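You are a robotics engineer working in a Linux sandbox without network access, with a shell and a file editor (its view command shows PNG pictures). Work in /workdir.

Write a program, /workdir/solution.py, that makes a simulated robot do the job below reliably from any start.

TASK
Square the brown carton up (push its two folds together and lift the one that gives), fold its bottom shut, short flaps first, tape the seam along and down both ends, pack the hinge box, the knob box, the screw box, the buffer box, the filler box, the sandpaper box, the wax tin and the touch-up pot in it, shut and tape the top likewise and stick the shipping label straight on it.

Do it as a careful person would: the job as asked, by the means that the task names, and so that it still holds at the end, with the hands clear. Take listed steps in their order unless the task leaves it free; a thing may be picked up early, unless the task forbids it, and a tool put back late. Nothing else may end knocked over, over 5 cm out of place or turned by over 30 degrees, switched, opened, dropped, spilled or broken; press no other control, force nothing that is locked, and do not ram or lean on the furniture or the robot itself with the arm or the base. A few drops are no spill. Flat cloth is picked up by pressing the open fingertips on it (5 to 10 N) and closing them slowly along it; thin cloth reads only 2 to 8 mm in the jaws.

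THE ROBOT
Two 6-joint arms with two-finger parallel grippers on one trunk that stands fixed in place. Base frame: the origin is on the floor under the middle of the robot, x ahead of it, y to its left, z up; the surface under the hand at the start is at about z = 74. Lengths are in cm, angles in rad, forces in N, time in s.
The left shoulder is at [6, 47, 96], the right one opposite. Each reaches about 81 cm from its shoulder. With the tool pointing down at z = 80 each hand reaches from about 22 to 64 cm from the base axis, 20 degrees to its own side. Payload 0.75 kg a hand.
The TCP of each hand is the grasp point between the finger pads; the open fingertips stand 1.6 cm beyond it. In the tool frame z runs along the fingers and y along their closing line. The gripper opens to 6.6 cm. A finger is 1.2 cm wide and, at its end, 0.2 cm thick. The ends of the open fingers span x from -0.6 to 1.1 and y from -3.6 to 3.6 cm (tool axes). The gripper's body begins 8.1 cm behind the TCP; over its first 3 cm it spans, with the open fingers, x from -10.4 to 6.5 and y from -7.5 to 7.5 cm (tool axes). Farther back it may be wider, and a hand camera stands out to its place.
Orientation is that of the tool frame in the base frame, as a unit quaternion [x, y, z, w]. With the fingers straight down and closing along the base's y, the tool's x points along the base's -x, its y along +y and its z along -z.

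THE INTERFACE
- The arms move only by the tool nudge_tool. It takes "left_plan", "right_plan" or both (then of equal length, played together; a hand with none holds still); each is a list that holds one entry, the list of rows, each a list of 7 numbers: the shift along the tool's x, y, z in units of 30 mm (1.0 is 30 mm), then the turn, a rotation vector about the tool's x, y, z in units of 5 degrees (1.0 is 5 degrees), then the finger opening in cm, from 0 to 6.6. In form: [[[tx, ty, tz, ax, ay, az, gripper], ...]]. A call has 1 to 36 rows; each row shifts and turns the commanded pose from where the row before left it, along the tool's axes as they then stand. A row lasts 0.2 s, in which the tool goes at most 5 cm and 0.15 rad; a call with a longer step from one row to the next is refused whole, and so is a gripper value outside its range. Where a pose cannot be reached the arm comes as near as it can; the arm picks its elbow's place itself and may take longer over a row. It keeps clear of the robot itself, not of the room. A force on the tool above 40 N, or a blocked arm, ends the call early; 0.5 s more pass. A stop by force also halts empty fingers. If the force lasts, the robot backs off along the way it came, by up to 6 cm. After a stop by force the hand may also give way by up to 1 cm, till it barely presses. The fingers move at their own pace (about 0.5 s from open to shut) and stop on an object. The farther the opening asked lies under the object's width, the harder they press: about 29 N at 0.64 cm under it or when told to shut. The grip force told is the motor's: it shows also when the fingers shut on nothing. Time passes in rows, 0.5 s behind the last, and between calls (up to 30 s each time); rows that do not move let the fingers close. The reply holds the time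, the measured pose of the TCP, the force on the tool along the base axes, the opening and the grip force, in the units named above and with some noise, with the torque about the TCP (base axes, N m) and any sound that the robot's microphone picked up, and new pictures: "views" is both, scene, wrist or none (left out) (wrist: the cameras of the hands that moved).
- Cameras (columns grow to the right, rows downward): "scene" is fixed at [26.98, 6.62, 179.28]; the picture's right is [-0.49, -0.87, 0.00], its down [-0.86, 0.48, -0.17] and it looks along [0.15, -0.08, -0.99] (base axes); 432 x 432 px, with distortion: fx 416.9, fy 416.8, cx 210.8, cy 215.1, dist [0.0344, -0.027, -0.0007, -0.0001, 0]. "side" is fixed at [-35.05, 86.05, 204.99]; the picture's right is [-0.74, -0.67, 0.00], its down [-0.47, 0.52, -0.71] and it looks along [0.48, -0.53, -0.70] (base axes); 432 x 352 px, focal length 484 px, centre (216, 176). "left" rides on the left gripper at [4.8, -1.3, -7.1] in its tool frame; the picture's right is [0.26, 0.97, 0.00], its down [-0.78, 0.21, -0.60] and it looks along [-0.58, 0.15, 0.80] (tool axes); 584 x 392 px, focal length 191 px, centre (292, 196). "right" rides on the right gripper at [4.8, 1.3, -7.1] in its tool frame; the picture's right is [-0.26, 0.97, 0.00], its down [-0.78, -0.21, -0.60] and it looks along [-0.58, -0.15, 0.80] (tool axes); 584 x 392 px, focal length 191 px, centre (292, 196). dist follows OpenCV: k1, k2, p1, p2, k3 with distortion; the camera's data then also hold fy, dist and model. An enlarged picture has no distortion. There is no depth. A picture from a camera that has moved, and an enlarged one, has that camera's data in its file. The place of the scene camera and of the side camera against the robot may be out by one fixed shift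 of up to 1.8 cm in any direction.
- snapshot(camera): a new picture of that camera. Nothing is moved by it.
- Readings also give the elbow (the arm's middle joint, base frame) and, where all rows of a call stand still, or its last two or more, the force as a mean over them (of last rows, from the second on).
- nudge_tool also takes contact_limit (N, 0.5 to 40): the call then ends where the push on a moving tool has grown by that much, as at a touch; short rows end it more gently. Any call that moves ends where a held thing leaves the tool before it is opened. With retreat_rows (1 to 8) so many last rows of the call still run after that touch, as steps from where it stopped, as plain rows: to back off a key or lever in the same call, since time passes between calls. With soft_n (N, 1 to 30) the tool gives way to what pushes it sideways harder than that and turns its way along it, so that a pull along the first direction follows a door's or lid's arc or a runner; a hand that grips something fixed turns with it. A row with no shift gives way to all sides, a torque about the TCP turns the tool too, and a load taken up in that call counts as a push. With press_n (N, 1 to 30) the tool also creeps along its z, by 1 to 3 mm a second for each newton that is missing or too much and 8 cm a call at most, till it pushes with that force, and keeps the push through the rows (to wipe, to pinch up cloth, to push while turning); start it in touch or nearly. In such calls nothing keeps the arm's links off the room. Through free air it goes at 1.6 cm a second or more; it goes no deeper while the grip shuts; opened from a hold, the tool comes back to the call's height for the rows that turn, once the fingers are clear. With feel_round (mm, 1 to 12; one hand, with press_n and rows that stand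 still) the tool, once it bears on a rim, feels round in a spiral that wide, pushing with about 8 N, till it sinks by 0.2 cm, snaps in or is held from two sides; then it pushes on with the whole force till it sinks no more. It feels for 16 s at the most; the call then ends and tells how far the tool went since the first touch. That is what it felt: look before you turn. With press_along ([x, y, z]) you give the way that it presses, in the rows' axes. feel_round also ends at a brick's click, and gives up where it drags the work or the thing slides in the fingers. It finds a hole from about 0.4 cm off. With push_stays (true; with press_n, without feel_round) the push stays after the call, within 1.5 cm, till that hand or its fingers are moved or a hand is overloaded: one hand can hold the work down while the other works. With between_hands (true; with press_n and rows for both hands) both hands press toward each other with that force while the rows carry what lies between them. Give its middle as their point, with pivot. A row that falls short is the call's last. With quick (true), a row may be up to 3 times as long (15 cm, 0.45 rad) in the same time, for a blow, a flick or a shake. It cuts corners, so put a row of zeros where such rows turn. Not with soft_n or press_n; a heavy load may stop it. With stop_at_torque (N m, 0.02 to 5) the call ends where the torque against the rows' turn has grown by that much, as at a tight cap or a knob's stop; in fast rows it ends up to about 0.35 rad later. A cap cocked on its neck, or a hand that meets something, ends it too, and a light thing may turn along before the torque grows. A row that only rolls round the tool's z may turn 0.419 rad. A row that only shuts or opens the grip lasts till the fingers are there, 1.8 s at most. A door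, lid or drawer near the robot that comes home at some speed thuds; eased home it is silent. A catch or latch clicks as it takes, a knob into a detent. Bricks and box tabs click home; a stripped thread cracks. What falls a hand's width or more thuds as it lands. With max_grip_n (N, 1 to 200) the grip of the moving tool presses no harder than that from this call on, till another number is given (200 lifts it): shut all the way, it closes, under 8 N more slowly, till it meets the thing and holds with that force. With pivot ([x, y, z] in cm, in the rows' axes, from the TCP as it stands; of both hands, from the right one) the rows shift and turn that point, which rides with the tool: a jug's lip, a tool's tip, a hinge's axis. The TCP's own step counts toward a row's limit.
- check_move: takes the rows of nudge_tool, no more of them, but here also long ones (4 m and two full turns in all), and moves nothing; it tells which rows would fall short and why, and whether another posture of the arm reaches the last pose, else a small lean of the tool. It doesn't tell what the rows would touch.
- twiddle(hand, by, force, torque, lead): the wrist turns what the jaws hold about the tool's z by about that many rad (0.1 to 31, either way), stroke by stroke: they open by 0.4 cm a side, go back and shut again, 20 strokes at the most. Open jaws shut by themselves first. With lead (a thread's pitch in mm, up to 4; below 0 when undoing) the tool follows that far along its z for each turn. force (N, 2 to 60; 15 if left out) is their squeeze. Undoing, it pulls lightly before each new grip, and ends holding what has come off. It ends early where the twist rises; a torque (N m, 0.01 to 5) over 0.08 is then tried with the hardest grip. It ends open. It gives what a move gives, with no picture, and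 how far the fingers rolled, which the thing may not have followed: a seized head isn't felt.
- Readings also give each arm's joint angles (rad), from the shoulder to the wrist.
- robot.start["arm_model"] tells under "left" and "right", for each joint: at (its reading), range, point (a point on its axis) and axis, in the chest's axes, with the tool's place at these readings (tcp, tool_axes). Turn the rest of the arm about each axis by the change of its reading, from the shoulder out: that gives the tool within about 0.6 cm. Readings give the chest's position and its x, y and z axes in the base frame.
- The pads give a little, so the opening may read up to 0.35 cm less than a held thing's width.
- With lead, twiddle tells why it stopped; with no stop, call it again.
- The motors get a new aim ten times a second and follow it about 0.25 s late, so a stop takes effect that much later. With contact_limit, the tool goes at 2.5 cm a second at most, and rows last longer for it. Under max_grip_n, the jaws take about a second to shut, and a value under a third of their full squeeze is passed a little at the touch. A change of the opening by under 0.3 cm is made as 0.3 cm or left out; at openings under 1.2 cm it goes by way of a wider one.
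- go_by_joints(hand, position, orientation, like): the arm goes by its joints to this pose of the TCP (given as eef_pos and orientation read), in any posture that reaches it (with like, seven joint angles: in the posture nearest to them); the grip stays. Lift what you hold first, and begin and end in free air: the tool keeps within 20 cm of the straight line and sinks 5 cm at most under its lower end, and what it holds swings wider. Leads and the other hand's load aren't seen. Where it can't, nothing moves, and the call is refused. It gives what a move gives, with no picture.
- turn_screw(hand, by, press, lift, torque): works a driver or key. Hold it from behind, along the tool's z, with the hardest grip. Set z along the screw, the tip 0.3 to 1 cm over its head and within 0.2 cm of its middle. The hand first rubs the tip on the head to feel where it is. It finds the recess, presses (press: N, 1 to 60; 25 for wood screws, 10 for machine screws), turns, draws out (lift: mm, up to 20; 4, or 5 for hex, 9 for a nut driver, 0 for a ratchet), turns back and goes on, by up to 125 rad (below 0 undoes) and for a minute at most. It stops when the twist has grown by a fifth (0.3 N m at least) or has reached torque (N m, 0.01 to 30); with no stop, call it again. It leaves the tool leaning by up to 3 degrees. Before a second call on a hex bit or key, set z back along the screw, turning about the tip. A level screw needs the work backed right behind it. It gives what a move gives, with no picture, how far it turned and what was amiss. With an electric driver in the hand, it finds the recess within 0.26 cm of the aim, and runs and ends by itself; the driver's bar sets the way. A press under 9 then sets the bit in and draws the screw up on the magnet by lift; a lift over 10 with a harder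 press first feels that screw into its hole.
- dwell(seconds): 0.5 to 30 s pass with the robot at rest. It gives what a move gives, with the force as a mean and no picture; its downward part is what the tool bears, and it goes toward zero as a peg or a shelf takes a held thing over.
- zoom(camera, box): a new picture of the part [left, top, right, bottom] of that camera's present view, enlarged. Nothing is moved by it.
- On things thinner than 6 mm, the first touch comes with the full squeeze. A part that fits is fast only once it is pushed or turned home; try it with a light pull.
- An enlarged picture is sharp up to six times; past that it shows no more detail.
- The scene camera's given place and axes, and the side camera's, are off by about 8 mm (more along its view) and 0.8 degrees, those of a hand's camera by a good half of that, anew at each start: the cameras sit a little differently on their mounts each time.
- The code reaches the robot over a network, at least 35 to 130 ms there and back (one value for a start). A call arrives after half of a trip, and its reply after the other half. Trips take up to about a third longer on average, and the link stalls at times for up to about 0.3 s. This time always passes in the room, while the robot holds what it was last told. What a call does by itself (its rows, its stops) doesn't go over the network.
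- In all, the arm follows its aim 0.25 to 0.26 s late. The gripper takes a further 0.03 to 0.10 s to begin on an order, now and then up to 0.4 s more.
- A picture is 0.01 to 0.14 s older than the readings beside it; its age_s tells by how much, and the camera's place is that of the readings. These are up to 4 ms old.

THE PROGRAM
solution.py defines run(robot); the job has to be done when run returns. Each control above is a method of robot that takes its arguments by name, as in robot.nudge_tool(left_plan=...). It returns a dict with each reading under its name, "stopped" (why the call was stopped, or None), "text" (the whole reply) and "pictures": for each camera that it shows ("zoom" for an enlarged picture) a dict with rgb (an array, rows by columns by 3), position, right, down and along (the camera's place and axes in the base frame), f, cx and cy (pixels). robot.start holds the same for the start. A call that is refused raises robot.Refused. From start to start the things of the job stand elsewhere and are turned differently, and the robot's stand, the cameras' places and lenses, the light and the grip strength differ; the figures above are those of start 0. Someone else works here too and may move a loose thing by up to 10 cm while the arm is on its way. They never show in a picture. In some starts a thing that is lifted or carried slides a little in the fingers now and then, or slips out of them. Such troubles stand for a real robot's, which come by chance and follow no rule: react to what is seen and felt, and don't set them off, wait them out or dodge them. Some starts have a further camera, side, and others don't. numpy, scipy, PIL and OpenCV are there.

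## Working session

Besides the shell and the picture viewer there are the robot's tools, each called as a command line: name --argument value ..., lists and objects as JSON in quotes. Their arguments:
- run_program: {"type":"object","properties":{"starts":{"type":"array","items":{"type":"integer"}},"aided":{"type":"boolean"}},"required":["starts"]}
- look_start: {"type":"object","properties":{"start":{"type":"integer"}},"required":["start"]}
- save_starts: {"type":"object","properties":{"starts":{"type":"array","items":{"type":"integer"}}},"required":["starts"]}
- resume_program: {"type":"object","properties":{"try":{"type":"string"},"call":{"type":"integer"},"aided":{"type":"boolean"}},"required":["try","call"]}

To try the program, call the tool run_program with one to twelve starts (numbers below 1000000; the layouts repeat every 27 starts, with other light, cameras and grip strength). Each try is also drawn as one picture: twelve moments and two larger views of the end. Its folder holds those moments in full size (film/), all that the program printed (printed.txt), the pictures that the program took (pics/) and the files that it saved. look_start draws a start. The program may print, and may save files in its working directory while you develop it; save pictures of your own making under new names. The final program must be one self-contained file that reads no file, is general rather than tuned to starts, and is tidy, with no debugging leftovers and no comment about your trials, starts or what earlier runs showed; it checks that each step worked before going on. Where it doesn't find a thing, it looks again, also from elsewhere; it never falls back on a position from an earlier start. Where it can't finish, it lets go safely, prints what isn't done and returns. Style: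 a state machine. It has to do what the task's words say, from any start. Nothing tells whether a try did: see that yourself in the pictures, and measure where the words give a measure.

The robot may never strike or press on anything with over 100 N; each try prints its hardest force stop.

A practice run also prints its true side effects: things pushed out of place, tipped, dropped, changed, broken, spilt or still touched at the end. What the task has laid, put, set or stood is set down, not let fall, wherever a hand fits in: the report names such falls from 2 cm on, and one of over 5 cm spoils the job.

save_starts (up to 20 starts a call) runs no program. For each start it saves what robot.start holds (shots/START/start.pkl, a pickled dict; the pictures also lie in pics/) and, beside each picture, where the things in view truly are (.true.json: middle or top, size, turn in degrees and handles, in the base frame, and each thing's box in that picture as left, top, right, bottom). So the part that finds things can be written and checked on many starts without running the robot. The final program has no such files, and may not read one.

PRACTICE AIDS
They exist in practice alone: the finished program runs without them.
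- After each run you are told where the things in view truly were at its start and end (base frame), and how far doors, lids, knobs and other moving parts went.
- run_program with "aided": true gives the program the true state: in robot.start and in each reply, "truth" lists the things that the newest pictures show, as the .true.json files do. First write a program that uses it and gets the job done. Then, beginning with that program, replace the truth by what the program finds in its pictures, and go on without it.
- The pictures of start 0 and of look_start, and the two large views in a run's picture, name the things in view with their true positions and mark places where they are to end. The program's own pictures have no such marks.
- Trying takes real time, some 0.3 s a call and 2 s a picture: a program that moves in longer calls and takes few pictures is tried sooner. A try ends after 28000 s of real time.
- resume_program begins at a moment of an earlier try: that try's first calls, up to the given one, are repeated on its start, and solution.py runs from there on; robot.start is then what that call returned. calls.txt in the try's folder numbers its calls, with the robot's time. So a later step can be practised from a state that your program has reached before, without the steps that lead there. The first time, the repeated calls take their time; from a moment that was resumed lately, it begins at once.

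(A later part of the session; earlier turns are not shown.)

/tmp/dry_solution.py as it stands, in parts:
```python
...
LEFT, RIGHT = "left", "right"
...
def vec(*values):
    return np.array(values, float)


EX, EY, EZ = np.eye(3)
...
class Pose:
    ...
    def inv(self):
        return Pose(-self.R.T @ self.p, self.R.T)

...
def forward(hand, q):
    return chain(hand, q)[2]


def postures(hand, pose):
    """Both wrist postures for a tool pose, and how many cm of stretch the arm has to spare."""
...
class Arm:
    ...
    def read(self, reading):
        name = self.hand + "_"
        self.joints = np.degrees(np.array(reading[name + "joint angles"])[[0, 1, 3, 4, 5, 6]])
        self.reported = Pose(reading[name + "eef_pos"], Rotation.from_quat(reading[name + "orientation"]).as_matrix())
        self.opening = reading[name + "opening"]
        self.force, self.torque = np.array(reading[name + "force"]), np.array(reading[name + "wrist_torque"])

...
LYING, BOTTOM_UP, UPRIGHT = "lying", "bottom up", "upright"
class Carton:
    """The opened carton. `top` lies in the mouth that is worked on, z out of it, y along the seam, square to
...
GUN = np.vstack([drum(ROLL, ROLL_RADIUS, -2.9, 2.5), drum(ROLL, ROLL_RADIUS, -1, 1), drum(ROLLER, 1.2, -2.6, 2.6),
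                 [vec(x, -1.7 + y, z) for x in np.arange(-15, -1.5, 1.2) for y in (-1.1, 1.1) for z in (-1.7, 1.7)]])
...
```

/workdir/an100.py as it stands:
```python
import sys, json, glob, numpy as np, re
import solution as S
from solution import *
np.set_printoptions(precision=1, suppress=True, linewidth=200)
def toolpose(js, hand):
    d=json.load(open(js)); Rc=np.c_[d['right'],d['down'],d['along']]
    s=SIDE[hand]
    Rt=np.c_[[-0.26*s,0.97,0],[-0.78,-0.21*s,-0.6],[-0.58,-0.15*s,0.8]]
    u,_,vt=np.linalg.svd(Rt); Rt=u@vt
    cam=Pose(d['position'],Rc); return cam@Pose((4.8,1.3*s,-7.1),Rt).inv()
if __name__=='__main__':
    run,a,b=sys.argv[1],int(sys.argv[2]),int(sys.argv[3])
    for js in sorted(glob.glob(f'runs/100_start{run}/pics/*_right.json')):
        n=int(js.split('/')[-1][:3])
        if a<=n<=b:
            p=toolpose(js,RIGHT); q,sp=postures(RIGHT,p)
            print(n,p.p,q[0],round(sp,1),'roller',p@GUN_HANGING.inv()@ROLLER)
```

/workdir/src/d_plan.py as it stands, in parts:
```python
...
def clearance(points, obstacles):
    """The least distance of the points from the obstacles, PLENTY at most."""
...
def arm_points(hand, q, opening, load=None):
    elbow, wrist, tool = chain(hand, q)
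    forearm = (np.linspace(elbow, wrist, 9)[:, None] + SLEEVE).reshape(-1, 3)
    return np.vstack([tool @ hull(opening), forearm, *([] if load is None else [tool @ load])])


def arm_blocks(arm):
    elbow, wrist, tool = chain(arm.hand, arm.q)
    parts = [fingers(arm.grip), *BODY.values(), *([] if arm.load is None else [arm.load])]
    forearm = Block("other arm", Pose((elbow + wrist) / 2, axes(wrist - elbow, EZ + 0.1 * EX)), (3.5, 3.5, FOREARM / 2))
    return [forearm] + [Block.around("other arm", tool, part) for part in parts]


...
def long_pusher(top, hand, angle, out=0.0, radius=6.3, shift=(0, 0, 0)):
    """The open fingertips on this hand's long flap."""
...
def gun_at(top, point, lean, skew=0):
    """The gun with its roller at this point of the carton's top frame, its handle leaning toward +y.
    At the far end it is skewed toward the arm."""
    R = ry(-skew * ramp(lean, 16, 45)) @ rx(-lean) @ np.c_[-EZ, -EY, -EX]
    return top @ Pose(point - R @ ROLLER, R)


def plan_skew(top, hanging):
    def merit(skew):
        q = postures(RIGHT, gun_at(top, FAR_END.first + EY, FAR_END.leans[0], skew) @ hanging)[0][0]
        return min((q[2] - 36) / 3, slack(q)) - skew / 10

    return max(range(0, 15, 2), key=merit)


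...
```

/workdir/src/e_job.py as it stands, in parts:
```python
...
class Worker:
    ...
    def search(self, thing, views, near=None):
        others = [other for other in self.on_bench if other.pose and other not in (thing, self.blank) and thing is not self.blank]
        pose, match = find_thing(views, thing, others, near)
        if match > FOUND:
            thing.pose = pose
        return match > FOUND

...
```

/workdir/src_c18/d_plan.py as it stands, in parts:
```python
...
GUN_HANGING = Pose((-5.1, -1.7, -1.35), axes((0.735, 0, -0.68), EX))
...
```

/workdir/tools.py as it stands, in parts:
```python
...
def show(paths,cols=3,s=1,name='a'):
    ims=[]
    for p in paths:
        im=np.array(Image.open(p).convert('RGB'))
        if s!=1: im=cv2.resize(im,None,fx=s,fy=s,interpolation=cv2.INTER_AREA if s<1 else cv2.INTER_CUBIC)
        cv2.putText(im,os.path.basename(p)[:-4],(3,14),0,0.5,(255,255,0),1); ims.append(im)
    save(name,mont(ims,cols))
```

View /workdir/runs/100_start1015/film.png

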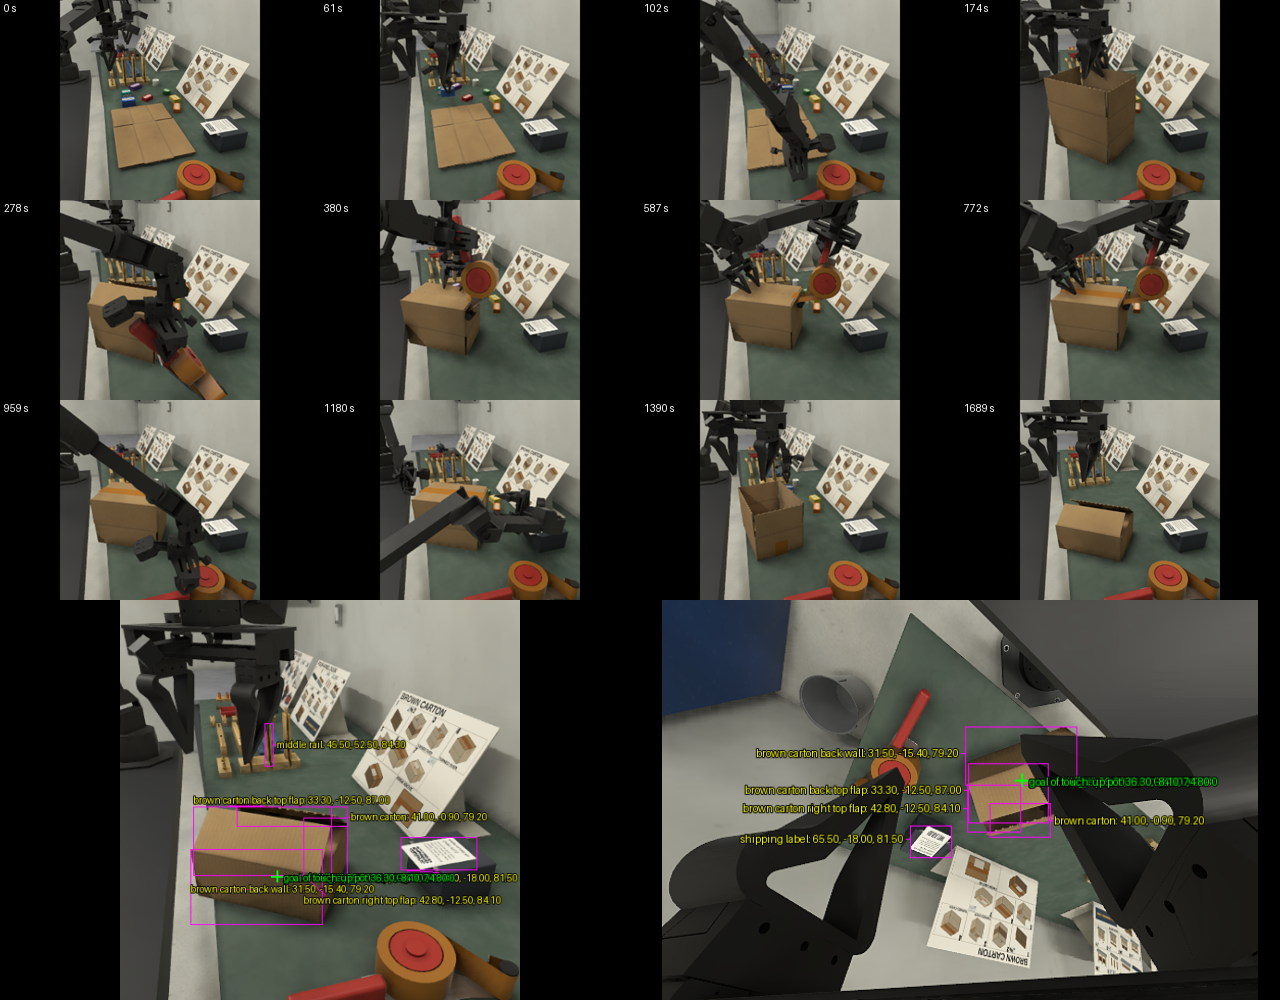

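```bash
cd /workdir; python an100.py 1015 295 660 | cut -c1-110 | awk 'NR%2==1'; grep -n "" runs/100_start1015/calls.txt | sed -n 128,160p | cut -d: -f2 | tr '\n' ';'; python -c "
from tools import *
r='runs/100_start1015/pics/'
show([r+n+'.png' for n in '162_right 169_right 175_right 179_right 184_right 186_right 190_right 198_right 216_right 220_right 226_right 260_right'.split()],3,0.72,'a')
"
```

```text
295 [ 43.6  -6.4 120.8] [ 45.2  18.6  45.2   5.6  74.9 -13.5] 2.6 roller [ 40.9  -6.8 101.5]
304 [ 52.6 -12.2 106.1] [ 25.9  27.2  61.4  36.6  67.1 -31.4] 5.7 roller [43.2 -9.1 89.2]
308 [ 52.2 -12.7 106.4] [ 25.5  26.1  62.5  36.6  67.8 -32. ] 5.9 roller [42.7 -9.8 89.6]
312 [ 53.6 -12.6 108.9] [ 24.9  30.4  50.5  35.2  74.6 -27.5] 3.5 roller [44.1 -9.7 92.1]
316 [ 53.3 -12.1 109.2] [ 25.6  29.2  52.2  35.3  72.8 -27.6] 3.8 roller [43.9 -8.9 92.4]
321 [ 52.9 -12.8 109.8] [ 25.5  31.8  45.   32.6  80.7 -24.1] 2.6 roller [ 42.8 -10.9  93.2]
341 [ 28.9 -10.2 113.6] [58.5  2.5 74.5 -0.8 83.2  1. ] 9.0 roller [ 21.4 -15.8  96.4]
345 [ 43.6 -37.7  89.5] [  13.2   12.1  106.9    1.5   59.9 -154.8] 19.9 roller [ 56.7 -43.8  76.3]
361 [ 53.4 -12.8 106. ] [ 24.8  28.   60.3  37.1  67.8 -32.3] 5.5 roller [44.  -9.6 89.2]
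365 [ 53.4 -11.7 106.4] [ 25.9  30.1  55.8  35.8  70.  -29.3] 4.5 roller [43.8 -8.8 89.6]
370 [ 53.7 -11.5 108.9] [ 26.   31.4  49.   34.8  74.  -26.1] 3.3 roller [44.1 -8.5 92.1]
376 [ 51.7 -10.9 113.2] [ 29.7  26.3  48.5  27.3  73.5 -22.8] 3.2 roller [44.2 -8.6 95.2]
380 [ 49.8  -9.9 113.2] [ 31.5  22.   56.1  28.1  68.4 -22.9] 4.6 roller [42.5 -7.1 95.3]
384 [ 48.2  -8.8 113.3] [ 33.6  18.9  61.5  28.2  63.8 -22.6] 5.7 roller [41.2 -5.5 95.4]
388 [ 46.6  -7.8 113.4] [ 35.8  16.3  65.8  27.5  60.3 -21.1] 6.7 roller [39.7 -4.2 95.4]
392 [ 44.8  -6.6 113.3] [ 38.6  14.9  67.8  25.8  58.6 -19. ] 7.2 roller [38.  -3.1 95.3]
398 [ 42.3  -5.1 113.6] [ 42.8  12.6  70.4  21.3  56.2 -15.4] 7.9 roller [36.1 -2.  95.4]
403 [ 40.3  -3.8 113.8] [ 46.8  11.7  70.7  15.9  55.7 -10.8] 8.0 roller [34.6 -1.3 95.3]
407 [ 38.   -2.4 114. ] [51.2 10.6 71.7 10.7 54.5 -6. ] 8.2 roller [32.8 -0.2 95.3]
411 [ 35.3  -0.6 114.4] [56.9  9.8 72.5  2.7 52.9  0.1] 8.4 roller [31.3  1.2 95.3]
415 [ 31.6   1.6 114.7] [64.8 11.  69.7 -8.7 56.1  8.6] 7.7 roller [29.   2.1 95.3]
419 [ 28.3   3.7 114.9] [ 72.   13.   67.1 -19.   58.7  15.2] 7.0 roller [27.3  3.4 95.4]
423 [ 24.8   5.9 114.9] [ 79.1  16.8  62.1 -28.3  64.   20.3] 5.9 roller [25.5  4.5 95.4]
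441 [ 41.2 -38.6  90. ] [  13.7    8.9  110.3   -0.5   62.3 -164.3] 21.2 roller [ 54.8 -42.7  76.6]
450 [ 33.6 -23.8 109.3] [ 18.9 -11.9 107.   42.4  74.5 -43.4] 19.9 roller [ 22.3 -21.8  93.4]
463 [ 42.  -36.9 102.9] [ 18.4   2.1  93.5  -5.   83.4 -23.4] 14.9 roller [ 29.9 -44.8  89.8]
472 [ 18.9 -11.4 106.1] [ 90.   -9.7 111.6 -44.9  65.8  46.6] 21.7 roller [ 20.5 -16.5  87.3]
482 [ 45.7  -7.3 120.6] [ 42.2  21.5  40.9   7.9  77.1 -17. ] 2.0 roller [ 43.   -7.9 101.3]
490 [ 55.1 -13.  106.5] [ 23.6  31.4  54.3  38.   69.9 -32.9] 4.2 roller [46.  -9.6 89.6]
494 [ 55.3 -13.  108.8] [ 23.7  33.6  45.6  35.9  76.  -28.4] 2.7 roller [ 45.9 -10.   91.9]
499 [ 55.2 -13.  109.1] [ 23.7  34.4  43.2  35.3  77.8 -27.2] 2.3 roller [ 45.8 -10.2  92.2]
518 [ 30.8 -10.6 112.3] [55.4  4.4 74.3  0.7 82.9  0.4] 8.9 roller [ 22.6 -16.   95.4]
523 [ 42.5 -38.1  88.5] [  13.4   12.1  109.2    0.8   59.4 -155.3] 20.8 roller [ 55.3 -44.2  75.1]
540 [ 34.4 -22.1 106.1] [ 21.4  -9.9 111.7  44.8  65.7 -45.4] 21.8 roller [ 23.3 -19.3  90.2]
551 [ 45.6  -7.6 120.7] [ 41.4  20.4  42.7  10.   76.3 -17.9] 2.3 roller [ 42.6  -7.8 101.4]
559 [ 55.3 -12.8 106. ] [ 23.3  32.6  53.2  39.1  70.8 -33.6] 4.0 roller [45.8 -9.4 89.2]
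563 [ 54.9 -13.5 106.6] [ 22.8  32.1  52.5  38.4  73.1 -33.2] 3.9 roller [ 45.4 -10.4  89.9]
567 [ 56.4 -13.2 109. ] [ 22.7  39.8  34.   36.5  82.6 -26.2] 1.2 roller [ 46.6 -10.4  92.3]
571 [ 55.6 -12.8 109. ] [ 23.4  36.6  39.8  36.4  79.6 -27.1] 1.9 roller [45.9 -9.9 92.3]
576 [ 55.1 -13.5 109.3] [ 22.9  35.   42.   36.7  80.  -28.1] 2.2 roller [ 45.4 -10.7  92.6]
595 [ 30.6 -11.2 112.9] [55.4  2.8 75.6  0.3 82.4  0.5] 9.3 roller [ 22.5 -16.4  95.8]
599 [ 42.6 -38.1  89. ] [  13.4   11.4  109.2    0.5   59.3 -154.2] 20.8 roller [ 55.5 -44.4  75.7]
615 [ 55.8 -13.5 105.7] [ 22.8  36.4  45.8  36.5  77.1 -31. ] 2.7 roller [ 45.8 -11.1  89.1]
619 [ 56.  -12.2 106.2] [ 24.3  39.8  38.4  34.6  80.  -27.6] 1.7 roller [ 46.  -10.2  89.5]
623 [ 55.2 -13.7 107.6] [ 23.1  35.4  43.6  35.4  79.7 -28.9] 2.4 roller [ 45.2 -11.5  91. ]
627 [ 55.2 -13.6 109.7] [ 23.   36.6  37.8  35.5  82.9 -26.2] 1.6 roller [ 45.3 -11.2  93. ]
634 [ 52.6 -11.7 113.4] [ 28.1  33.3  34.7  27.7  84.5 -21.6] 1.3 roller [ 44.1 -10.5  95.8]
638 [ 51.  -10.9 113.3] [ 29.7  28.9  42.7  27.4  80.3 -22.1] 2.3 roller [42.6 -9.7 95.7]
642 [ 49.4 -10.  113.3] [ 31.6  25.8  47.9  26.9  77.3 -21.7] 3.1 roller [41.1 -8.7 95.7]
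646 [ 47.6  -9.2 113.3] [ 33.4  21.9  54.8  27.   73.  -21.5] 4.3 roller [39.4 -7.5 95.6]
650 [ 45.6  -8.  113.4] [ 36.3  17.9  61.2  25.5  67.9 -20.4] 5.6 roller [37.9 -6.1 95.5]
656 [ 43.3  -6.5 114.2] [ 40.3  15.8  62.8  21.9  66.2 -17.1] 6.0 roller [36.1 -4.8 96.1]
660 [ 41.3  -5.2 114.5] [ 44.1  14.7  63.1  17.5  66.1 -14. ] 6.1 roller [34.6 -4.2 96.1]
128 272.7 s nudge_tool;129 276.5 s nudge_tool;130 277.9 s nudge_tool;131 283.2 s nudge_tool;132 283.3 s snapshot;133 286.6 s nudge_tool;134 289.6 s nudge_tool;135 293.0 s nudge_tool;136 294.2 s nudge_tool;137 295.6 s nudge_tool;138 295.7 s snapshot;139 297.4 s nudge_tool;140 297.5 s snapshot;141 299.2 s nudge_tool;142 299.3 s snapshot;143 301.0 s nudge_tool;144 301.1 s snapshot;145 303.6 s nudge_tool;146 304.4 s nudge_tool;147 305.6 s nudge_tool;148 305.8 s snapshot;149 307.2 s nudge_tool;150 308.6 s nudge_tool;151 309.8 s nudge_tool;152 309.9 s snapshot;153 311.2 s nudge_tool;154 311.3 s snapshot;155 312.8 s nudge_tool;156 314.1 s nudge_tool;157 315.3 s nudge_tool;158 315.4 s snapshot;159 316.9 s nudge_tool;160 318.2 s nudge_tool;
```

View /workdir/v/a.png

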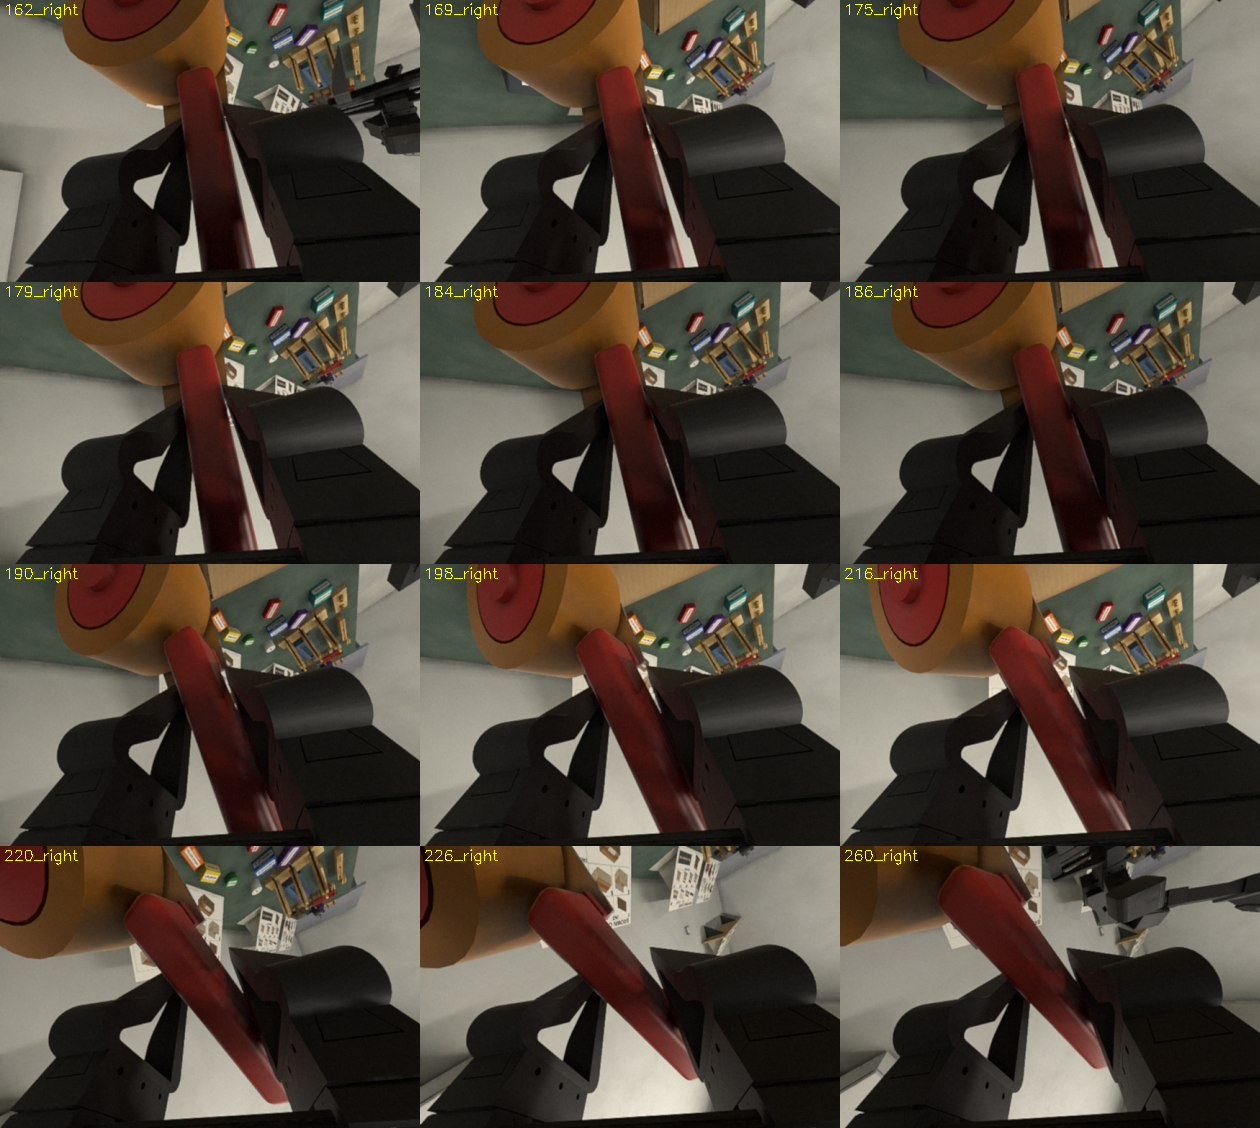

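```bash
cd /workdir; sed -n 35,78p src/d_plan.py; sed -n 384,408p src/d_plan.py; sed -n 275,283p src/d_plan.py; sed -n 361,368p src/e_job.py; sed -n 769,773p src/e_job.py; cat > an_t.py <<'EOF'
import re,glob,numpy as np
x=np.array([np.cos(np.radians(55)),np.sin(np.radians(55)),0])
for run in sorted(glob.glob('runs/09[89]_*')):
    try: L=open(run+'/log.txt').read().split('\n')
    except: continue
    T=None; rows=[]
    for l in L:
        if l.startswith('STATE tape') : rows.append([])
        m=re.search(r' r \[.*T\[([^\]]*)\]',l)
        if m: T=np.array([float(v) for v in m.group(1).split()])
        m=re.search(r'TAPE S (\S+) .*seat \[([^\]]*)\].*est \[([^\]]*)\]',l)
        if m: rows[-1].append((float(m.group(1)),T@x,float(m.group(2).split()[3]),float(m.group(3).split()[2])))
    for r in rows:
        if r:
            r=np.array(r); e=r[r[:,0]<6]
            print(run[5:],'T',' '.join('%.2f'%v for v in e[:5,1]),'minT %.2f'%r[:,1].min(),'| pry',' '.join('%.0f'%v for v in e[:5,2]),'max %.0f'%r[:,2].max(),'| z',' '.join('%.1f'%v for v in e[:5,3]),'min %.1f'%r[:,3].min())
EOF
python an_t.py
```

```text
def ease(q):
    """Degrees left before the arm is at a limit, stretched, folded or straight in its wrist."""
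    return min(slack(q), abs(q[4]) - 12, 165 - q[2], q[2] - 36)


def soft(share):
    """A merit that is full at 1 and falls steeply under 0.3."""
    return min(share, 1) - 4 * max(0.3 - share, 0)


def rate(hand, poses, opening=0, obstacles=(), posture=0, enough=1.5):
    """The merit of a row of tool poses, 2 at best and under 0 if the arm or the room hardly allow them."""
    path = [postures(hand, poses[0])[0][posture]]
    for pose in poses[1:]:
        path.append(inverse(hand, pose, path[-1]))
    least = min(map(ease, path))
    if least < -3:
        return 5 * least / 8 - 6
    room = min(clearance(arm_points(hand, q, opening), obstacles) for q in path) if obstacles else PLENTY
    merits = soft(least / 8), soft(room / enough)
    return sum(merits) if min(merits) > 0 else min(merits) + min(max(merits), 0)


def best_of(options, merit):
    """The highest merit among the options, and that option."""
    return max(((merit(*option), option) for option in options), key=lambda pair: pair[0])


def joint_line(*stops):
    path = []
    for a, b in zip(stops, stops[1:]):
        path += list(np.linspace(a, b, int(np.max(np.abs(b - a) / vec(4, 4, 5, 7, 7, 8))) + 2)[1:])
    return path


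def raised(hand, q, height):
    """The posture with the wrist at least so high and the tool turned the same."""
    _, wrist, tool = chain(hand, q)
    out = wrist - shoulder(hand)
    up = max(out[2], height - shoulder(hand)[2])
    inward = min(1, np.sqrt(max(56 ** 2 - up ** 2, 0)) / np.hypot(*out[:2]))
    return np.clip(inverse(hand, tool + (np.r_[out[:2] * inward, up] - out), q), JOINT_LOW + 5, JOINT_HIGH - 5)


def squeezers(bottom, out, aslant=0.0, steep=0.0):
    """Both hands on the end walls; `bottom` lies in the taped bottom, z toward the top."""
    poses = {}
    for hand, swing, pitch in ((LEFT, 41 * aslant, 25 * steep - 12 * aslant), (RIGHT, 24 * aslant, 22 * steep)):
        side, lean = SIDE[hand], rx(-SIDE[hand] * pitch) @ rz(swing)
        up = EZ * 2.5 * (1 if pitch >= 0 else -1)
        tip = vec(0, -side * (LONG + out + 0.5 * abs(sind(swing))), 6.4) + up - lean @ up
        poses[hand] = bottom @ tip_at(tip, lean @ axes((0, side, 0), EX))
    return poses


def needed_room(work, packing):
    """Points that the carton and the hands pass just over the bench once the carton stands."""
    outline = patch(-WIDE, WIDE, -LONG, LONG) + 1.5 * EZ
    points = [work.toward(packing, part) @ outline for part in np.linspace(0, 1, 8)]
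    points += [pose @ hull(5) for out in (0, 1.8) for pose in squeezers(packing, out, 0, 1).values()]
    points = np.vstack(points)
    return points[points[:, 2] < TABLE + 6]


# ---------------------------------------------------------------- goods

FLOOR, HOVER = 0.6, 6.0
LONG_FLATS, SHORT_FLATS = ("filler box", "sandpaper box"), ("buffer box", "wax tin", "screw box")
# The flat goods go to the ends, under the short flaps; the rest is stacked in the middle, clear of the flaps' arcs.
def end_tool(hand, tilt):
    """The tool closing across the seam, tilted from straight down to point away from this hand's end."""
    return axes((0, SIDE[hand] * sind(tilt), -cosd(tilt)), (0, -SIDE[hand], 0))


class Standing:
    """The left hand pinches the upper long flap of the lying carton and stands the carton on its other flaps."""

    MIDDLE = Pose((0, 0, -HIGH))
    def make_room(self, *more):
        busy = np.vstack([needed_room(self.work, self.packing), *more])
        for _ in range(10):
            blocking = [item for item in self.items.values() if item in self.on_bench and clearance(busy, item.blocks()) < 0.9]
            if not blocking:
                return
            self.set_aside(blocking, *more)

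    def squeeze(self):
        left, right = self.arms.values()
        return (left.force - right.force) @ unit(left.tip - right.tip) / 2

    def vacancies(self):
098_start327 T 0.82 0.74 0.67 0.56 0.53 minT 0.14 | pry -14 -13 -13 -12 -11 max -6 | z 4.5 4.2 4.3 4.2 4.3 min 2.8
098_start327 T -0.51 -0.81 -1.00 -1.06 -1.41 minT -1.41 | pry -2 -2 1 4 4 max 8 | z 1.2 -0.7 -1.7 -2.0 -2.4 min -3.3
098_start327 T -0.24 0.06 0.22 0.25 0.33 minT -0.24 | pry 4 2 -0 -1 -1 max 4 | z 0.0 1.5 1.4 1.2 1.3 min 0.0
098_start327 T -0.35 0.35 0.43 0.43 0.40 minT -0.35 | pry 2 -3 -3 -3 -3 max 2 | z 0.3 1.8 1.6 1.5 1.2 min -1.9
098_start327 T -0.19 -0.65 -0.91 -0.65 -0.62 minT -1.52 | pry 3 3 5 5 5 max 20 | z -0.3 -1.0 -2.8 -3.5 -3.4 min -4.2
098_start327 T -0.11 0.05 0.47 0.66 0.60 minT -0.11 | pry 1 1 -1 -6 -7 max 1 | z 0.1 0.8 0.8 0.9 1.0 min 0.1
098_start330 T 0.21 0.35 0.40 0.42 0.43 minT 0.15 | pry -3 -4 -4 -4 -5 max -3 | z 2.3 2.7 2.4 2.4 2.5 min 1.7
098_start330 T -0.29 0.54 0.70 0.66 0.74 minT -0.29 | pry 2 -1 -3 -3 -3 max 2 | z 0.2 1.6 1.9 1.7 1.6 min 0.2
098_start331 T -0.62 -0.78 -1.15 -0.93 -0.99 minT -1.15 | pry -3 -1 1 0 1 max 1 | z 0.9 -0.7 -2.4 -2.4 -2.8 min -2.8
098_start331 T -0.72 -0.90 -1.19 -0.94 -1.00 minT -2.40 | pry -4 -4 -3 -2 -2 max 10 | z 0.6 1.2 -0.0 -2.5 -2.3 min -3.9
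098_start331 T -0.20 -0.54 -0.80 -1.06 -1.16 minT -1.96 | pry -2 -1 2 7 7 max 16 | z 1.2 0.5 -0.6 -2.1 -2.3 min -3.5
098_start331 T 0.09 0.19 0.18 0.13 0.15 minT -0.03 | pry -1 -2 -2 -2 -2 max -1 | z 1.7 1.9 1.9 1.8 1.8 min 1.5
098_start335 T 0.32 0.29 0.36 0.34 0.29 minT 0.11 | pry -2 -2 -2 -2 -2 max -2 | z 2.1 2.1 2.0 2.0 2.0 min 1.4
098_start335 T -0.10 -0.15 0.56 0.47 0.58 minT -0.15 | pry 4 3 -2 -2 -2 max 4 | z 0.0 0.9 1.6 1.4 1.3 min 0.0
098_start338 T 0.17 0.31 0.31 0.34 0.28 minT 0.03 | pry -2 -2 -2 -3 -3 max -2 | z 1.6 1.9 1.9 2.0 1.9 min 1.5
098_start338 T 0.56 0.61 0.63 0.57 0.61 minT 0.08 | pry -4 -4 -4 -4 -5 max -2 | z 2.2 2.2 1.9 2.2 2.1 min 1.6
098_start339 T -0.14 -0.38 0.10 0.31 0.36 minT -0.38 | pry 2 1 1 1 0 max 2 | z -0.1 0.1 1.4 1.4 1.3 min -0.1
098_start339 T -0.02 0.12 0.74 0.63 0.64 minT -0.02 | pry 3 2 -2 -3 -3 max 3 | z 0.4 1.3 1.2 1.3 1.3 min 0.4
098_start343 T -0.02 0.33 0.31 0.38 0.38 minT -0.02 | pry 0 0 -0 -1 -1 max 0 | z 1.3 1.4 1.5 1.6 1.6 min 1.2
098_start343 T -0.20 0.50 0.62 0.73 0.73 minT -0.20 | pry 0 -2 -2 -3 -3 max 0 | z 1.0 1.7 1.6 1.7 1.6 min 1.0
098_start346 T -0.12 0.42 0.35 0.37 0.39 minT -0.12 | pry 0 -0 -1 -1 -1 max 0 | z 0.8 1.4 1.6 1.4 1.5 min 0.8
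098_start346 T -0.05 0.70 0.71 0.66 0.80 minT -0.19 | pry 1 -4 -6 -6 -6 max 1 | z 1.0 1.4 1.7 1.8 1.4 min 1.0
098_start348 T 0.18 0.31 0.30 0.34 0.39 minT 0.05 | pry -0 -1 -1 -1 -2 max -0 | z 1.4 1.5 1.4 1.5 1.6 min 1.3
098_start348 T -0.41 -0.39 0.36 0.59 0.45 minT -0.41 | pry 2 3 -2 -3 -3 max 3 | z 0.5 1.1 1.7 1.4 1.4 min 0.5
098_start348 T 0.51 0.26 0.68 0.75 0.72 minT 0.05 | pry -2 -2 -2 -2 -4 max 0 | z 1.5 1.5 1.4 1.5 1.6 min 1.1
098_start350 T 0.02 0.62 0.50 0.46 0.49 minT 0.02 | pry -2 -4 -5 -3 -5 max -2 | z 3.0 3.2 3.3 3.0 3.3 min 2.2
098_start350 T 0.37 0.44 0.34 0.32 0.33 minT 0.08 | pry -2 -2 -3 -2 -2 max -2 | z 2.4 2.3 2.4 2.2 2.2 min 1.6
098_start350 T -0.46 -0.43 -0.47 0.52 0.59 minT -0.47 | pry 0 1 4 -4 -4 max 4 | z 0.8 1.4 1.3 2.2 2.0 min 0.8
098_start350 T -0.47 0.52 0.69 0.64 0.64 minT -0.47 | pry 0 -2 -4 -2 -3 max 0 | z 0.4 2.0 2.1 2.0 1.9 min 0.4
099_start128 T 0.37 0.31 0.37 0.14 0.36 minT 0.01 | pry -0 -0 -1 -1 -1 max -0 | z 1.3 1.3 1.4 1.3 1.3 min 1.2
099_start148 T -0.14 0.27 0.35 0.33 0.32 minT -0.14 | pry 1 0 0 0 0 max 1 | z 0.5 1.4 1.3 1.2 1.2 min 0.5
099_start165 T -0.37 0.47 0.44 0.30 0.32 minT -0.37 | pry -1 -3 -3 -3 -3 max -1 | z 0.5 2.1 2.1 2.0 2.1 min 0.5
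099_start165 T 0.32 0.27 0.33 0.36 0.39 minT 0.09 | pry 0 -0 -1 -1 -1 max 0 | z 1.1 1.2 1.2 1.2 1.1 min 1.1
099_start170 T -0.15 0.32 0.32 0.38 0.35 minT -0.15 | pry 1 1 0 0 0 max 1 | z 0.5 1.1 1.2 1.3 1.2 min 0.5
099_start305 T -0.06 -0.25 0.35 0.33 0.31 minT -0.25 | pry 1 1 0 0 0 max 1 | z -0.1 0.7 1.2 1.1 1.2 min -0.1
099_start317 T 0.31 0.31 0.30 0.32 0.35 minT 0.05 | pry -0 -1 -0 -0 -1 max -0 | z 1.3 1.3 1.2 1.2 1.2 min 1.2
099_start327 T -0.14 0.22 0.34 0.34 0.31 minT -0.14 | pry 0 -0 -0 -1 -1 max 0 | z 0.7 1.5 1.4 1.5 1.4 min 0.7
099_start331 T -0.16 0.04 0.26 0.31 0.33 minT -0.16 | pry 1 0 0 -0 -0 max 1 | z 0.6 1.3 1.3 1.4 1.3 min 0.6
099_start332 T -0.26 0.36 0.28 0.29 0.23 minT -0.26 | pry -1 -1 -2 -2 -2 max -1 | z 0.8 1.6 1.7 1.6 1.6 min 0.8
099_start340 T -0.18 0.32 0.34 0.35 0.33 minT -0.18 | pry 1 1 0 0 0 max 1 | z 0.8 1.4 1.4 1.4 1.3 min 0.8
099_start348 T 0.22 0.31 0.33 0.34 0.30 minT 0.11 | pry -0 -0 -0 -0 -0 max -0 | z 1.4 1.4 1.4 1.3 1.4 min 1.2
099_start350 T -0.17 0.33 0.31 0.36 0.28 minT -0.17 | pry 1 0 0 0 0 max 1 | z 0.8 1.4 1.4 1.3 1.3 min 0.8
```

```bash
cd /workdir; cat > an102.py <<'EOF'
from an100 import *
class A: pass
for x,y,yaw in ((35.8,-9,56),(38.3,-9,54),(37,-9.5,49),(36,-8,48),(35,0.3,55),(39.9,-11.7,50)):
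    top=Carton(BOTTOM_UP,x,y,yaw,0,90,90,90,90).top
    a=A(); a.hand=LEFT; a.q=postures(LEFT,long_pusher(top,LEFT,90,-2.8,3))[0][0]; a.grip=a.opening=6.6; a.load=None; a.pose=forward(LEFT,a.q)
    B=arm_blocks(a); out=[]
    for pt,lean in (((0.4,10.4,1.2),16),((0.2,11.5,2.8),22),((0.3,12.5,2.7),30),((0.3,13.5,2.6),40),((0.4,14.8,2.5),50),((0.6,14.7,0.4),66),((0.6,12,-3.6),66)):
        p=gun_at(top,vec(*pt)+0.4*EZ,lean,plan_skew(top,GUN_HANGING))@GUN_HANGING
        q=postures(RIGHT,p)[0][0]; out.append('%.0f/%.1f'%(q[2],clearance(arm_points(RIGHT,q,2,GUN_HANGING.inv()@GUN),B)))
    print(x,y,yaw,'skew',plan_skew(top,GUN_HANGING),' '.join(out),'left',a.q)
EOF
python an102.py; sed -n 9,34p src/d_plan.py; awk '$2>=600 && $2<=670 || $2>=795 && $2<=830' runs/100_start1006/calls.txt | awk '{printf "%s %s %s; ",$1,$2,substr($4,1,2)}'; echo;  awk '$2>=420 && $2<=440' runs/100_start1006/calls.txt | awk '{printf "%s %s %s; ",$1,$2,substr($4,1,2)}'; python an100.py 1006 400 660 | awk '{print}' | cut -c1-110 | head -22
```

```text
35.8 -9 56 skew 0 80/0.7 74/2.2 70/2.4 65/3.3 57/4.0 53/3.7 66/2.4 left [ 43.6  40.7  66.6  47.5  71.1 -95.9]
38.3 -9 54 skew 6 77/0.7 73/2.3 72/2.7 70/3.4 63/4.0 57/3.7 69/2.3 left [ 41.6  46.8  55.3  46.1  77.5 -94.7]
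37 -9.5 49 skew 14 74/0.7 72/2.4 73/2.8 72/3.6 63/4.0 49/3.8 63/2.1 left [ 42.4  50.1  49.1  45.5  82.6 -95.5]
36 -8 48 skew 14 70/0.7 67/2.4 66/2.8 64/3.6 53/4.0 31/3.8 51/2.1 left [ 41.9  46.2  56.3  45.7  81.2 -99.1]
35 0.3 55 skew 0 49/0.7 34/2.2 11/2.5 11/2.9 11/3.8 11/4.0 11/3.5 left [  35.9   28.9   87.8   48.4   70.9 -109.1]
39.9 -11.7 50 skew 10 78/0.7 76/2.3 77/2.8 76/3.5 70/4.0 62/3.8 73/2.2 left [ 42.2  67.2  15.5  45.1  93.6 -83.3]
PLENTY = 4.0


def clearance(points, obstacles):
    """The least distance of the points from the obstacles, PLENTY at most."""
    low, high, least = points.min(axis=0) - PLENTY, points.max(axis=0) + PLENTY, PLENTY
    for obstacle in obstacles:
        if (obstacle.low < high).all() and (obstacle.high > low).all():
            near = points[((points > obstacle.low - least) & (points < obstacle.high + least)).all(axis=1)]
            least = max(-1, min(least, obstacle.distance(near).min(initial=PLENTY)))
    return least


def arm_points(hand, q, opening, load=None):
    elbow, wrist, tool = chain(hand, q)
    forearm = (np.linspace(elbow, wrist, 9)[:, None] + SLEEVE).reshape(-1, 3)
    return np.vstack([tool @ hull(opening), forearm, *([] if load is None else [tool @ load])])


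def arm_blocks(arm):
    elbow, wrist, tool = chain(arm.hand, arm.q)
    parts = [fingers(arm.grip), *BODY.values(), *([] if arm.load is None else [arm.load])]
    forearm = Block("other arm", Pose((elbow + wrist) / 2, axes(wrist - elbow, EZ + 0.1 * EX)), (3.5, 3.5, FOREARM / 2))
    return [forearm] + [Block.around("other arm", tool, part) for part in parts]


348 600.3 nu; 349 600.4 sn; 350 605.5 nu; 351 605.5 sn; 352 606.5 nu; 353 607.5 nu; 354 609.1 nu; 355 612.0 nu; 356 615.8 nu; 357 617.1 nu; 358 621.1 nu; 359 621.2 sn; 360 624.9 nu; 361 627.9 nu; 362 632.6 nu; 363 634.0 nu; 364 635.4 nu; 365 635.4 sn; 366 637.5 nu; 367 638.8 nu; 368 640.4 nu; 369 641.8 nu; 370 643.1 nu; 371 644.5 nu; 372 647.7 nu; 373 652.8 nu; 374 657.0 nu; 375 658.6 nu; 376 660.5 nu; 377 660.6 sn; 378 665.0 nu; 379 670.0 nu; 380 670.0 sn; 456 798.0 nu; 457 799.4 nu; 458 803.5 nu; 459 803.5 sn; 460 807.1 nu; 461 810.1 nu; 462 814.0 nu; 463 815.1 nu; 464 816.5 nu; 465 818.0 nu; 466 819.7 nu; 467 821.1 nu; 468 822.6 nu; 469 825.7 nu; 
228 420.2 nu; 229 420.2 sn; 230 421.9 nu; 231 421.9 sn; 232 423.3 nu; 233 423.4 sn; 234 426.6 nu; 235 428.5 nu; 236 429.8 nu; 237 431.2 nu; 238 432.8 nu; 239 434.1 nu; 240 435.6 nu; 241 436.9 nu; 404 [ 50.  -16.1 122.3] [ 32.1  13.7  50.6   8.6  72.2 -27.5] 3.5 roller [ 49.6 -17.3 102.8]
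411 [ 59.4 -22.8 106.1] [ 14.   33.   49.5  32.8  77.2 -38.8] 3.3 roller [ 51.2 -21.3  88.4]
424 [ 51.  -41.   90.7] [   8.6   20.8   91.4   -2.4   64.  -171.2] 14.2 roller [ 66.  -44.6  78.6]
431 [ 34.6 -17.1 113.9] [48.5 -3.  81.4 -4.5 79.3 -2.7] 11.0 roller [ 28.1 -22.1  96.1]
433 [ 25.9 -26.1 110.4] [ 49.9 -42.  128.5  -6.7  47.2  -0.1] 29.0 roller [ 24.9 -25.5  90.9]
435 [ 51.7 -41.1  90.2] [   8.4   22.8   89.    -2.6   65.2 -159.7] 13.4 roller [ 65.6 -47.6  78. ]
444 [ 49.6 -16.1 122.7] [ 32.5  13.1  51.    8.   72.1 -26.7] 3.6 roller [ 49.3 -17.3 103.2]
451 [ 61.7 -23.6 108.3] [ 12.1  45.9  22.1  34.   91.  -33.5] 0.3 roller [ 53.4 -22.1  90.6]
453 [ 61.  -22.5 107.7] [ 13.5  46.4  21.8  33.2  92.1 -33.1] 0.3 roller [ 52.4 -21.6  90.2]
455 [ 60.8 -21.8 107.5] [ 14.4  46.6  21.6  32.5  92.2 -32.9] 0.2 roller [ 52.1 -21.2  90. ]
457 [ 60.8 -21.8 107.4] [ 14.4  46.6  21.5  32.5  92.2 -32.9] 0.2 roller [ 52.1 -21.2  89.9]
459 [ 60.8 -21.8 107.4] [ 14.5  46.7  21.4  32.4  92.2 -32.8] 0.2 roller [ 52.1 -21.1  89.9]
461 [ 61.1 -21.6 106.9] [ 14.6  47.   22.1  32.3  91.2 -32.3] 0.3 roller [ 52.3 -20.8  89.5]
463 [ 60.7 -21.8 107.7] [ 14.6  46.4  21.4  31.9  92.4 -30.9] 0.2 roller [ 51.8 -21.   90.3]
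465 [ 60.8 -21.6 107.9] [ 14.6  46.1  21.8  32.4  91.4 -31.2] 0.3 roller [ 52.1 -20.5  90.4]
467 [ 61. -21. 108.] [ 15.3  46.4  21.2  31.8  90.5 -30.5] 0.2 roller [ 52.5 -19.8  90.4]
469 [ 60.2 -22.3 108. ] [ 14.1  45.9  21.5  32.6  93.9 -30.9] 0.2 roller [ 51.  -21.5  90.8]
488 [ 50.6 -41.5  90.3] [   8.3   20.1   93.2   -3.2   62.7 -171. ] 14.8 roller [ 65.6 -45.2  78.4]
496 [ 34.  -17.2 113.4] [49.4 -3.8 83.2 -5.4 78.9 -2.3] 11.5 roller [ 27.6 -22.5  95.7]
498 [ 25.3 -26.2 110. ] [ 51.7 -42.5 129.1  -8.8  48.2   1.6] 29.3 roller [ 24.4 -26.   90.5]
500 [ 50.9 -41.9  90. ] [   7.9   21.3   92.    -3.4   63.4 -159.2] 14.4 roller [ 64.8 -48.6  78. ]
509 [ 49.4 -16.3 121.9] [ 32.8  11.9  54.1   6.7  70.7 -26.4] 4.2 roller [ 49.1 -17.9 102.4]
```

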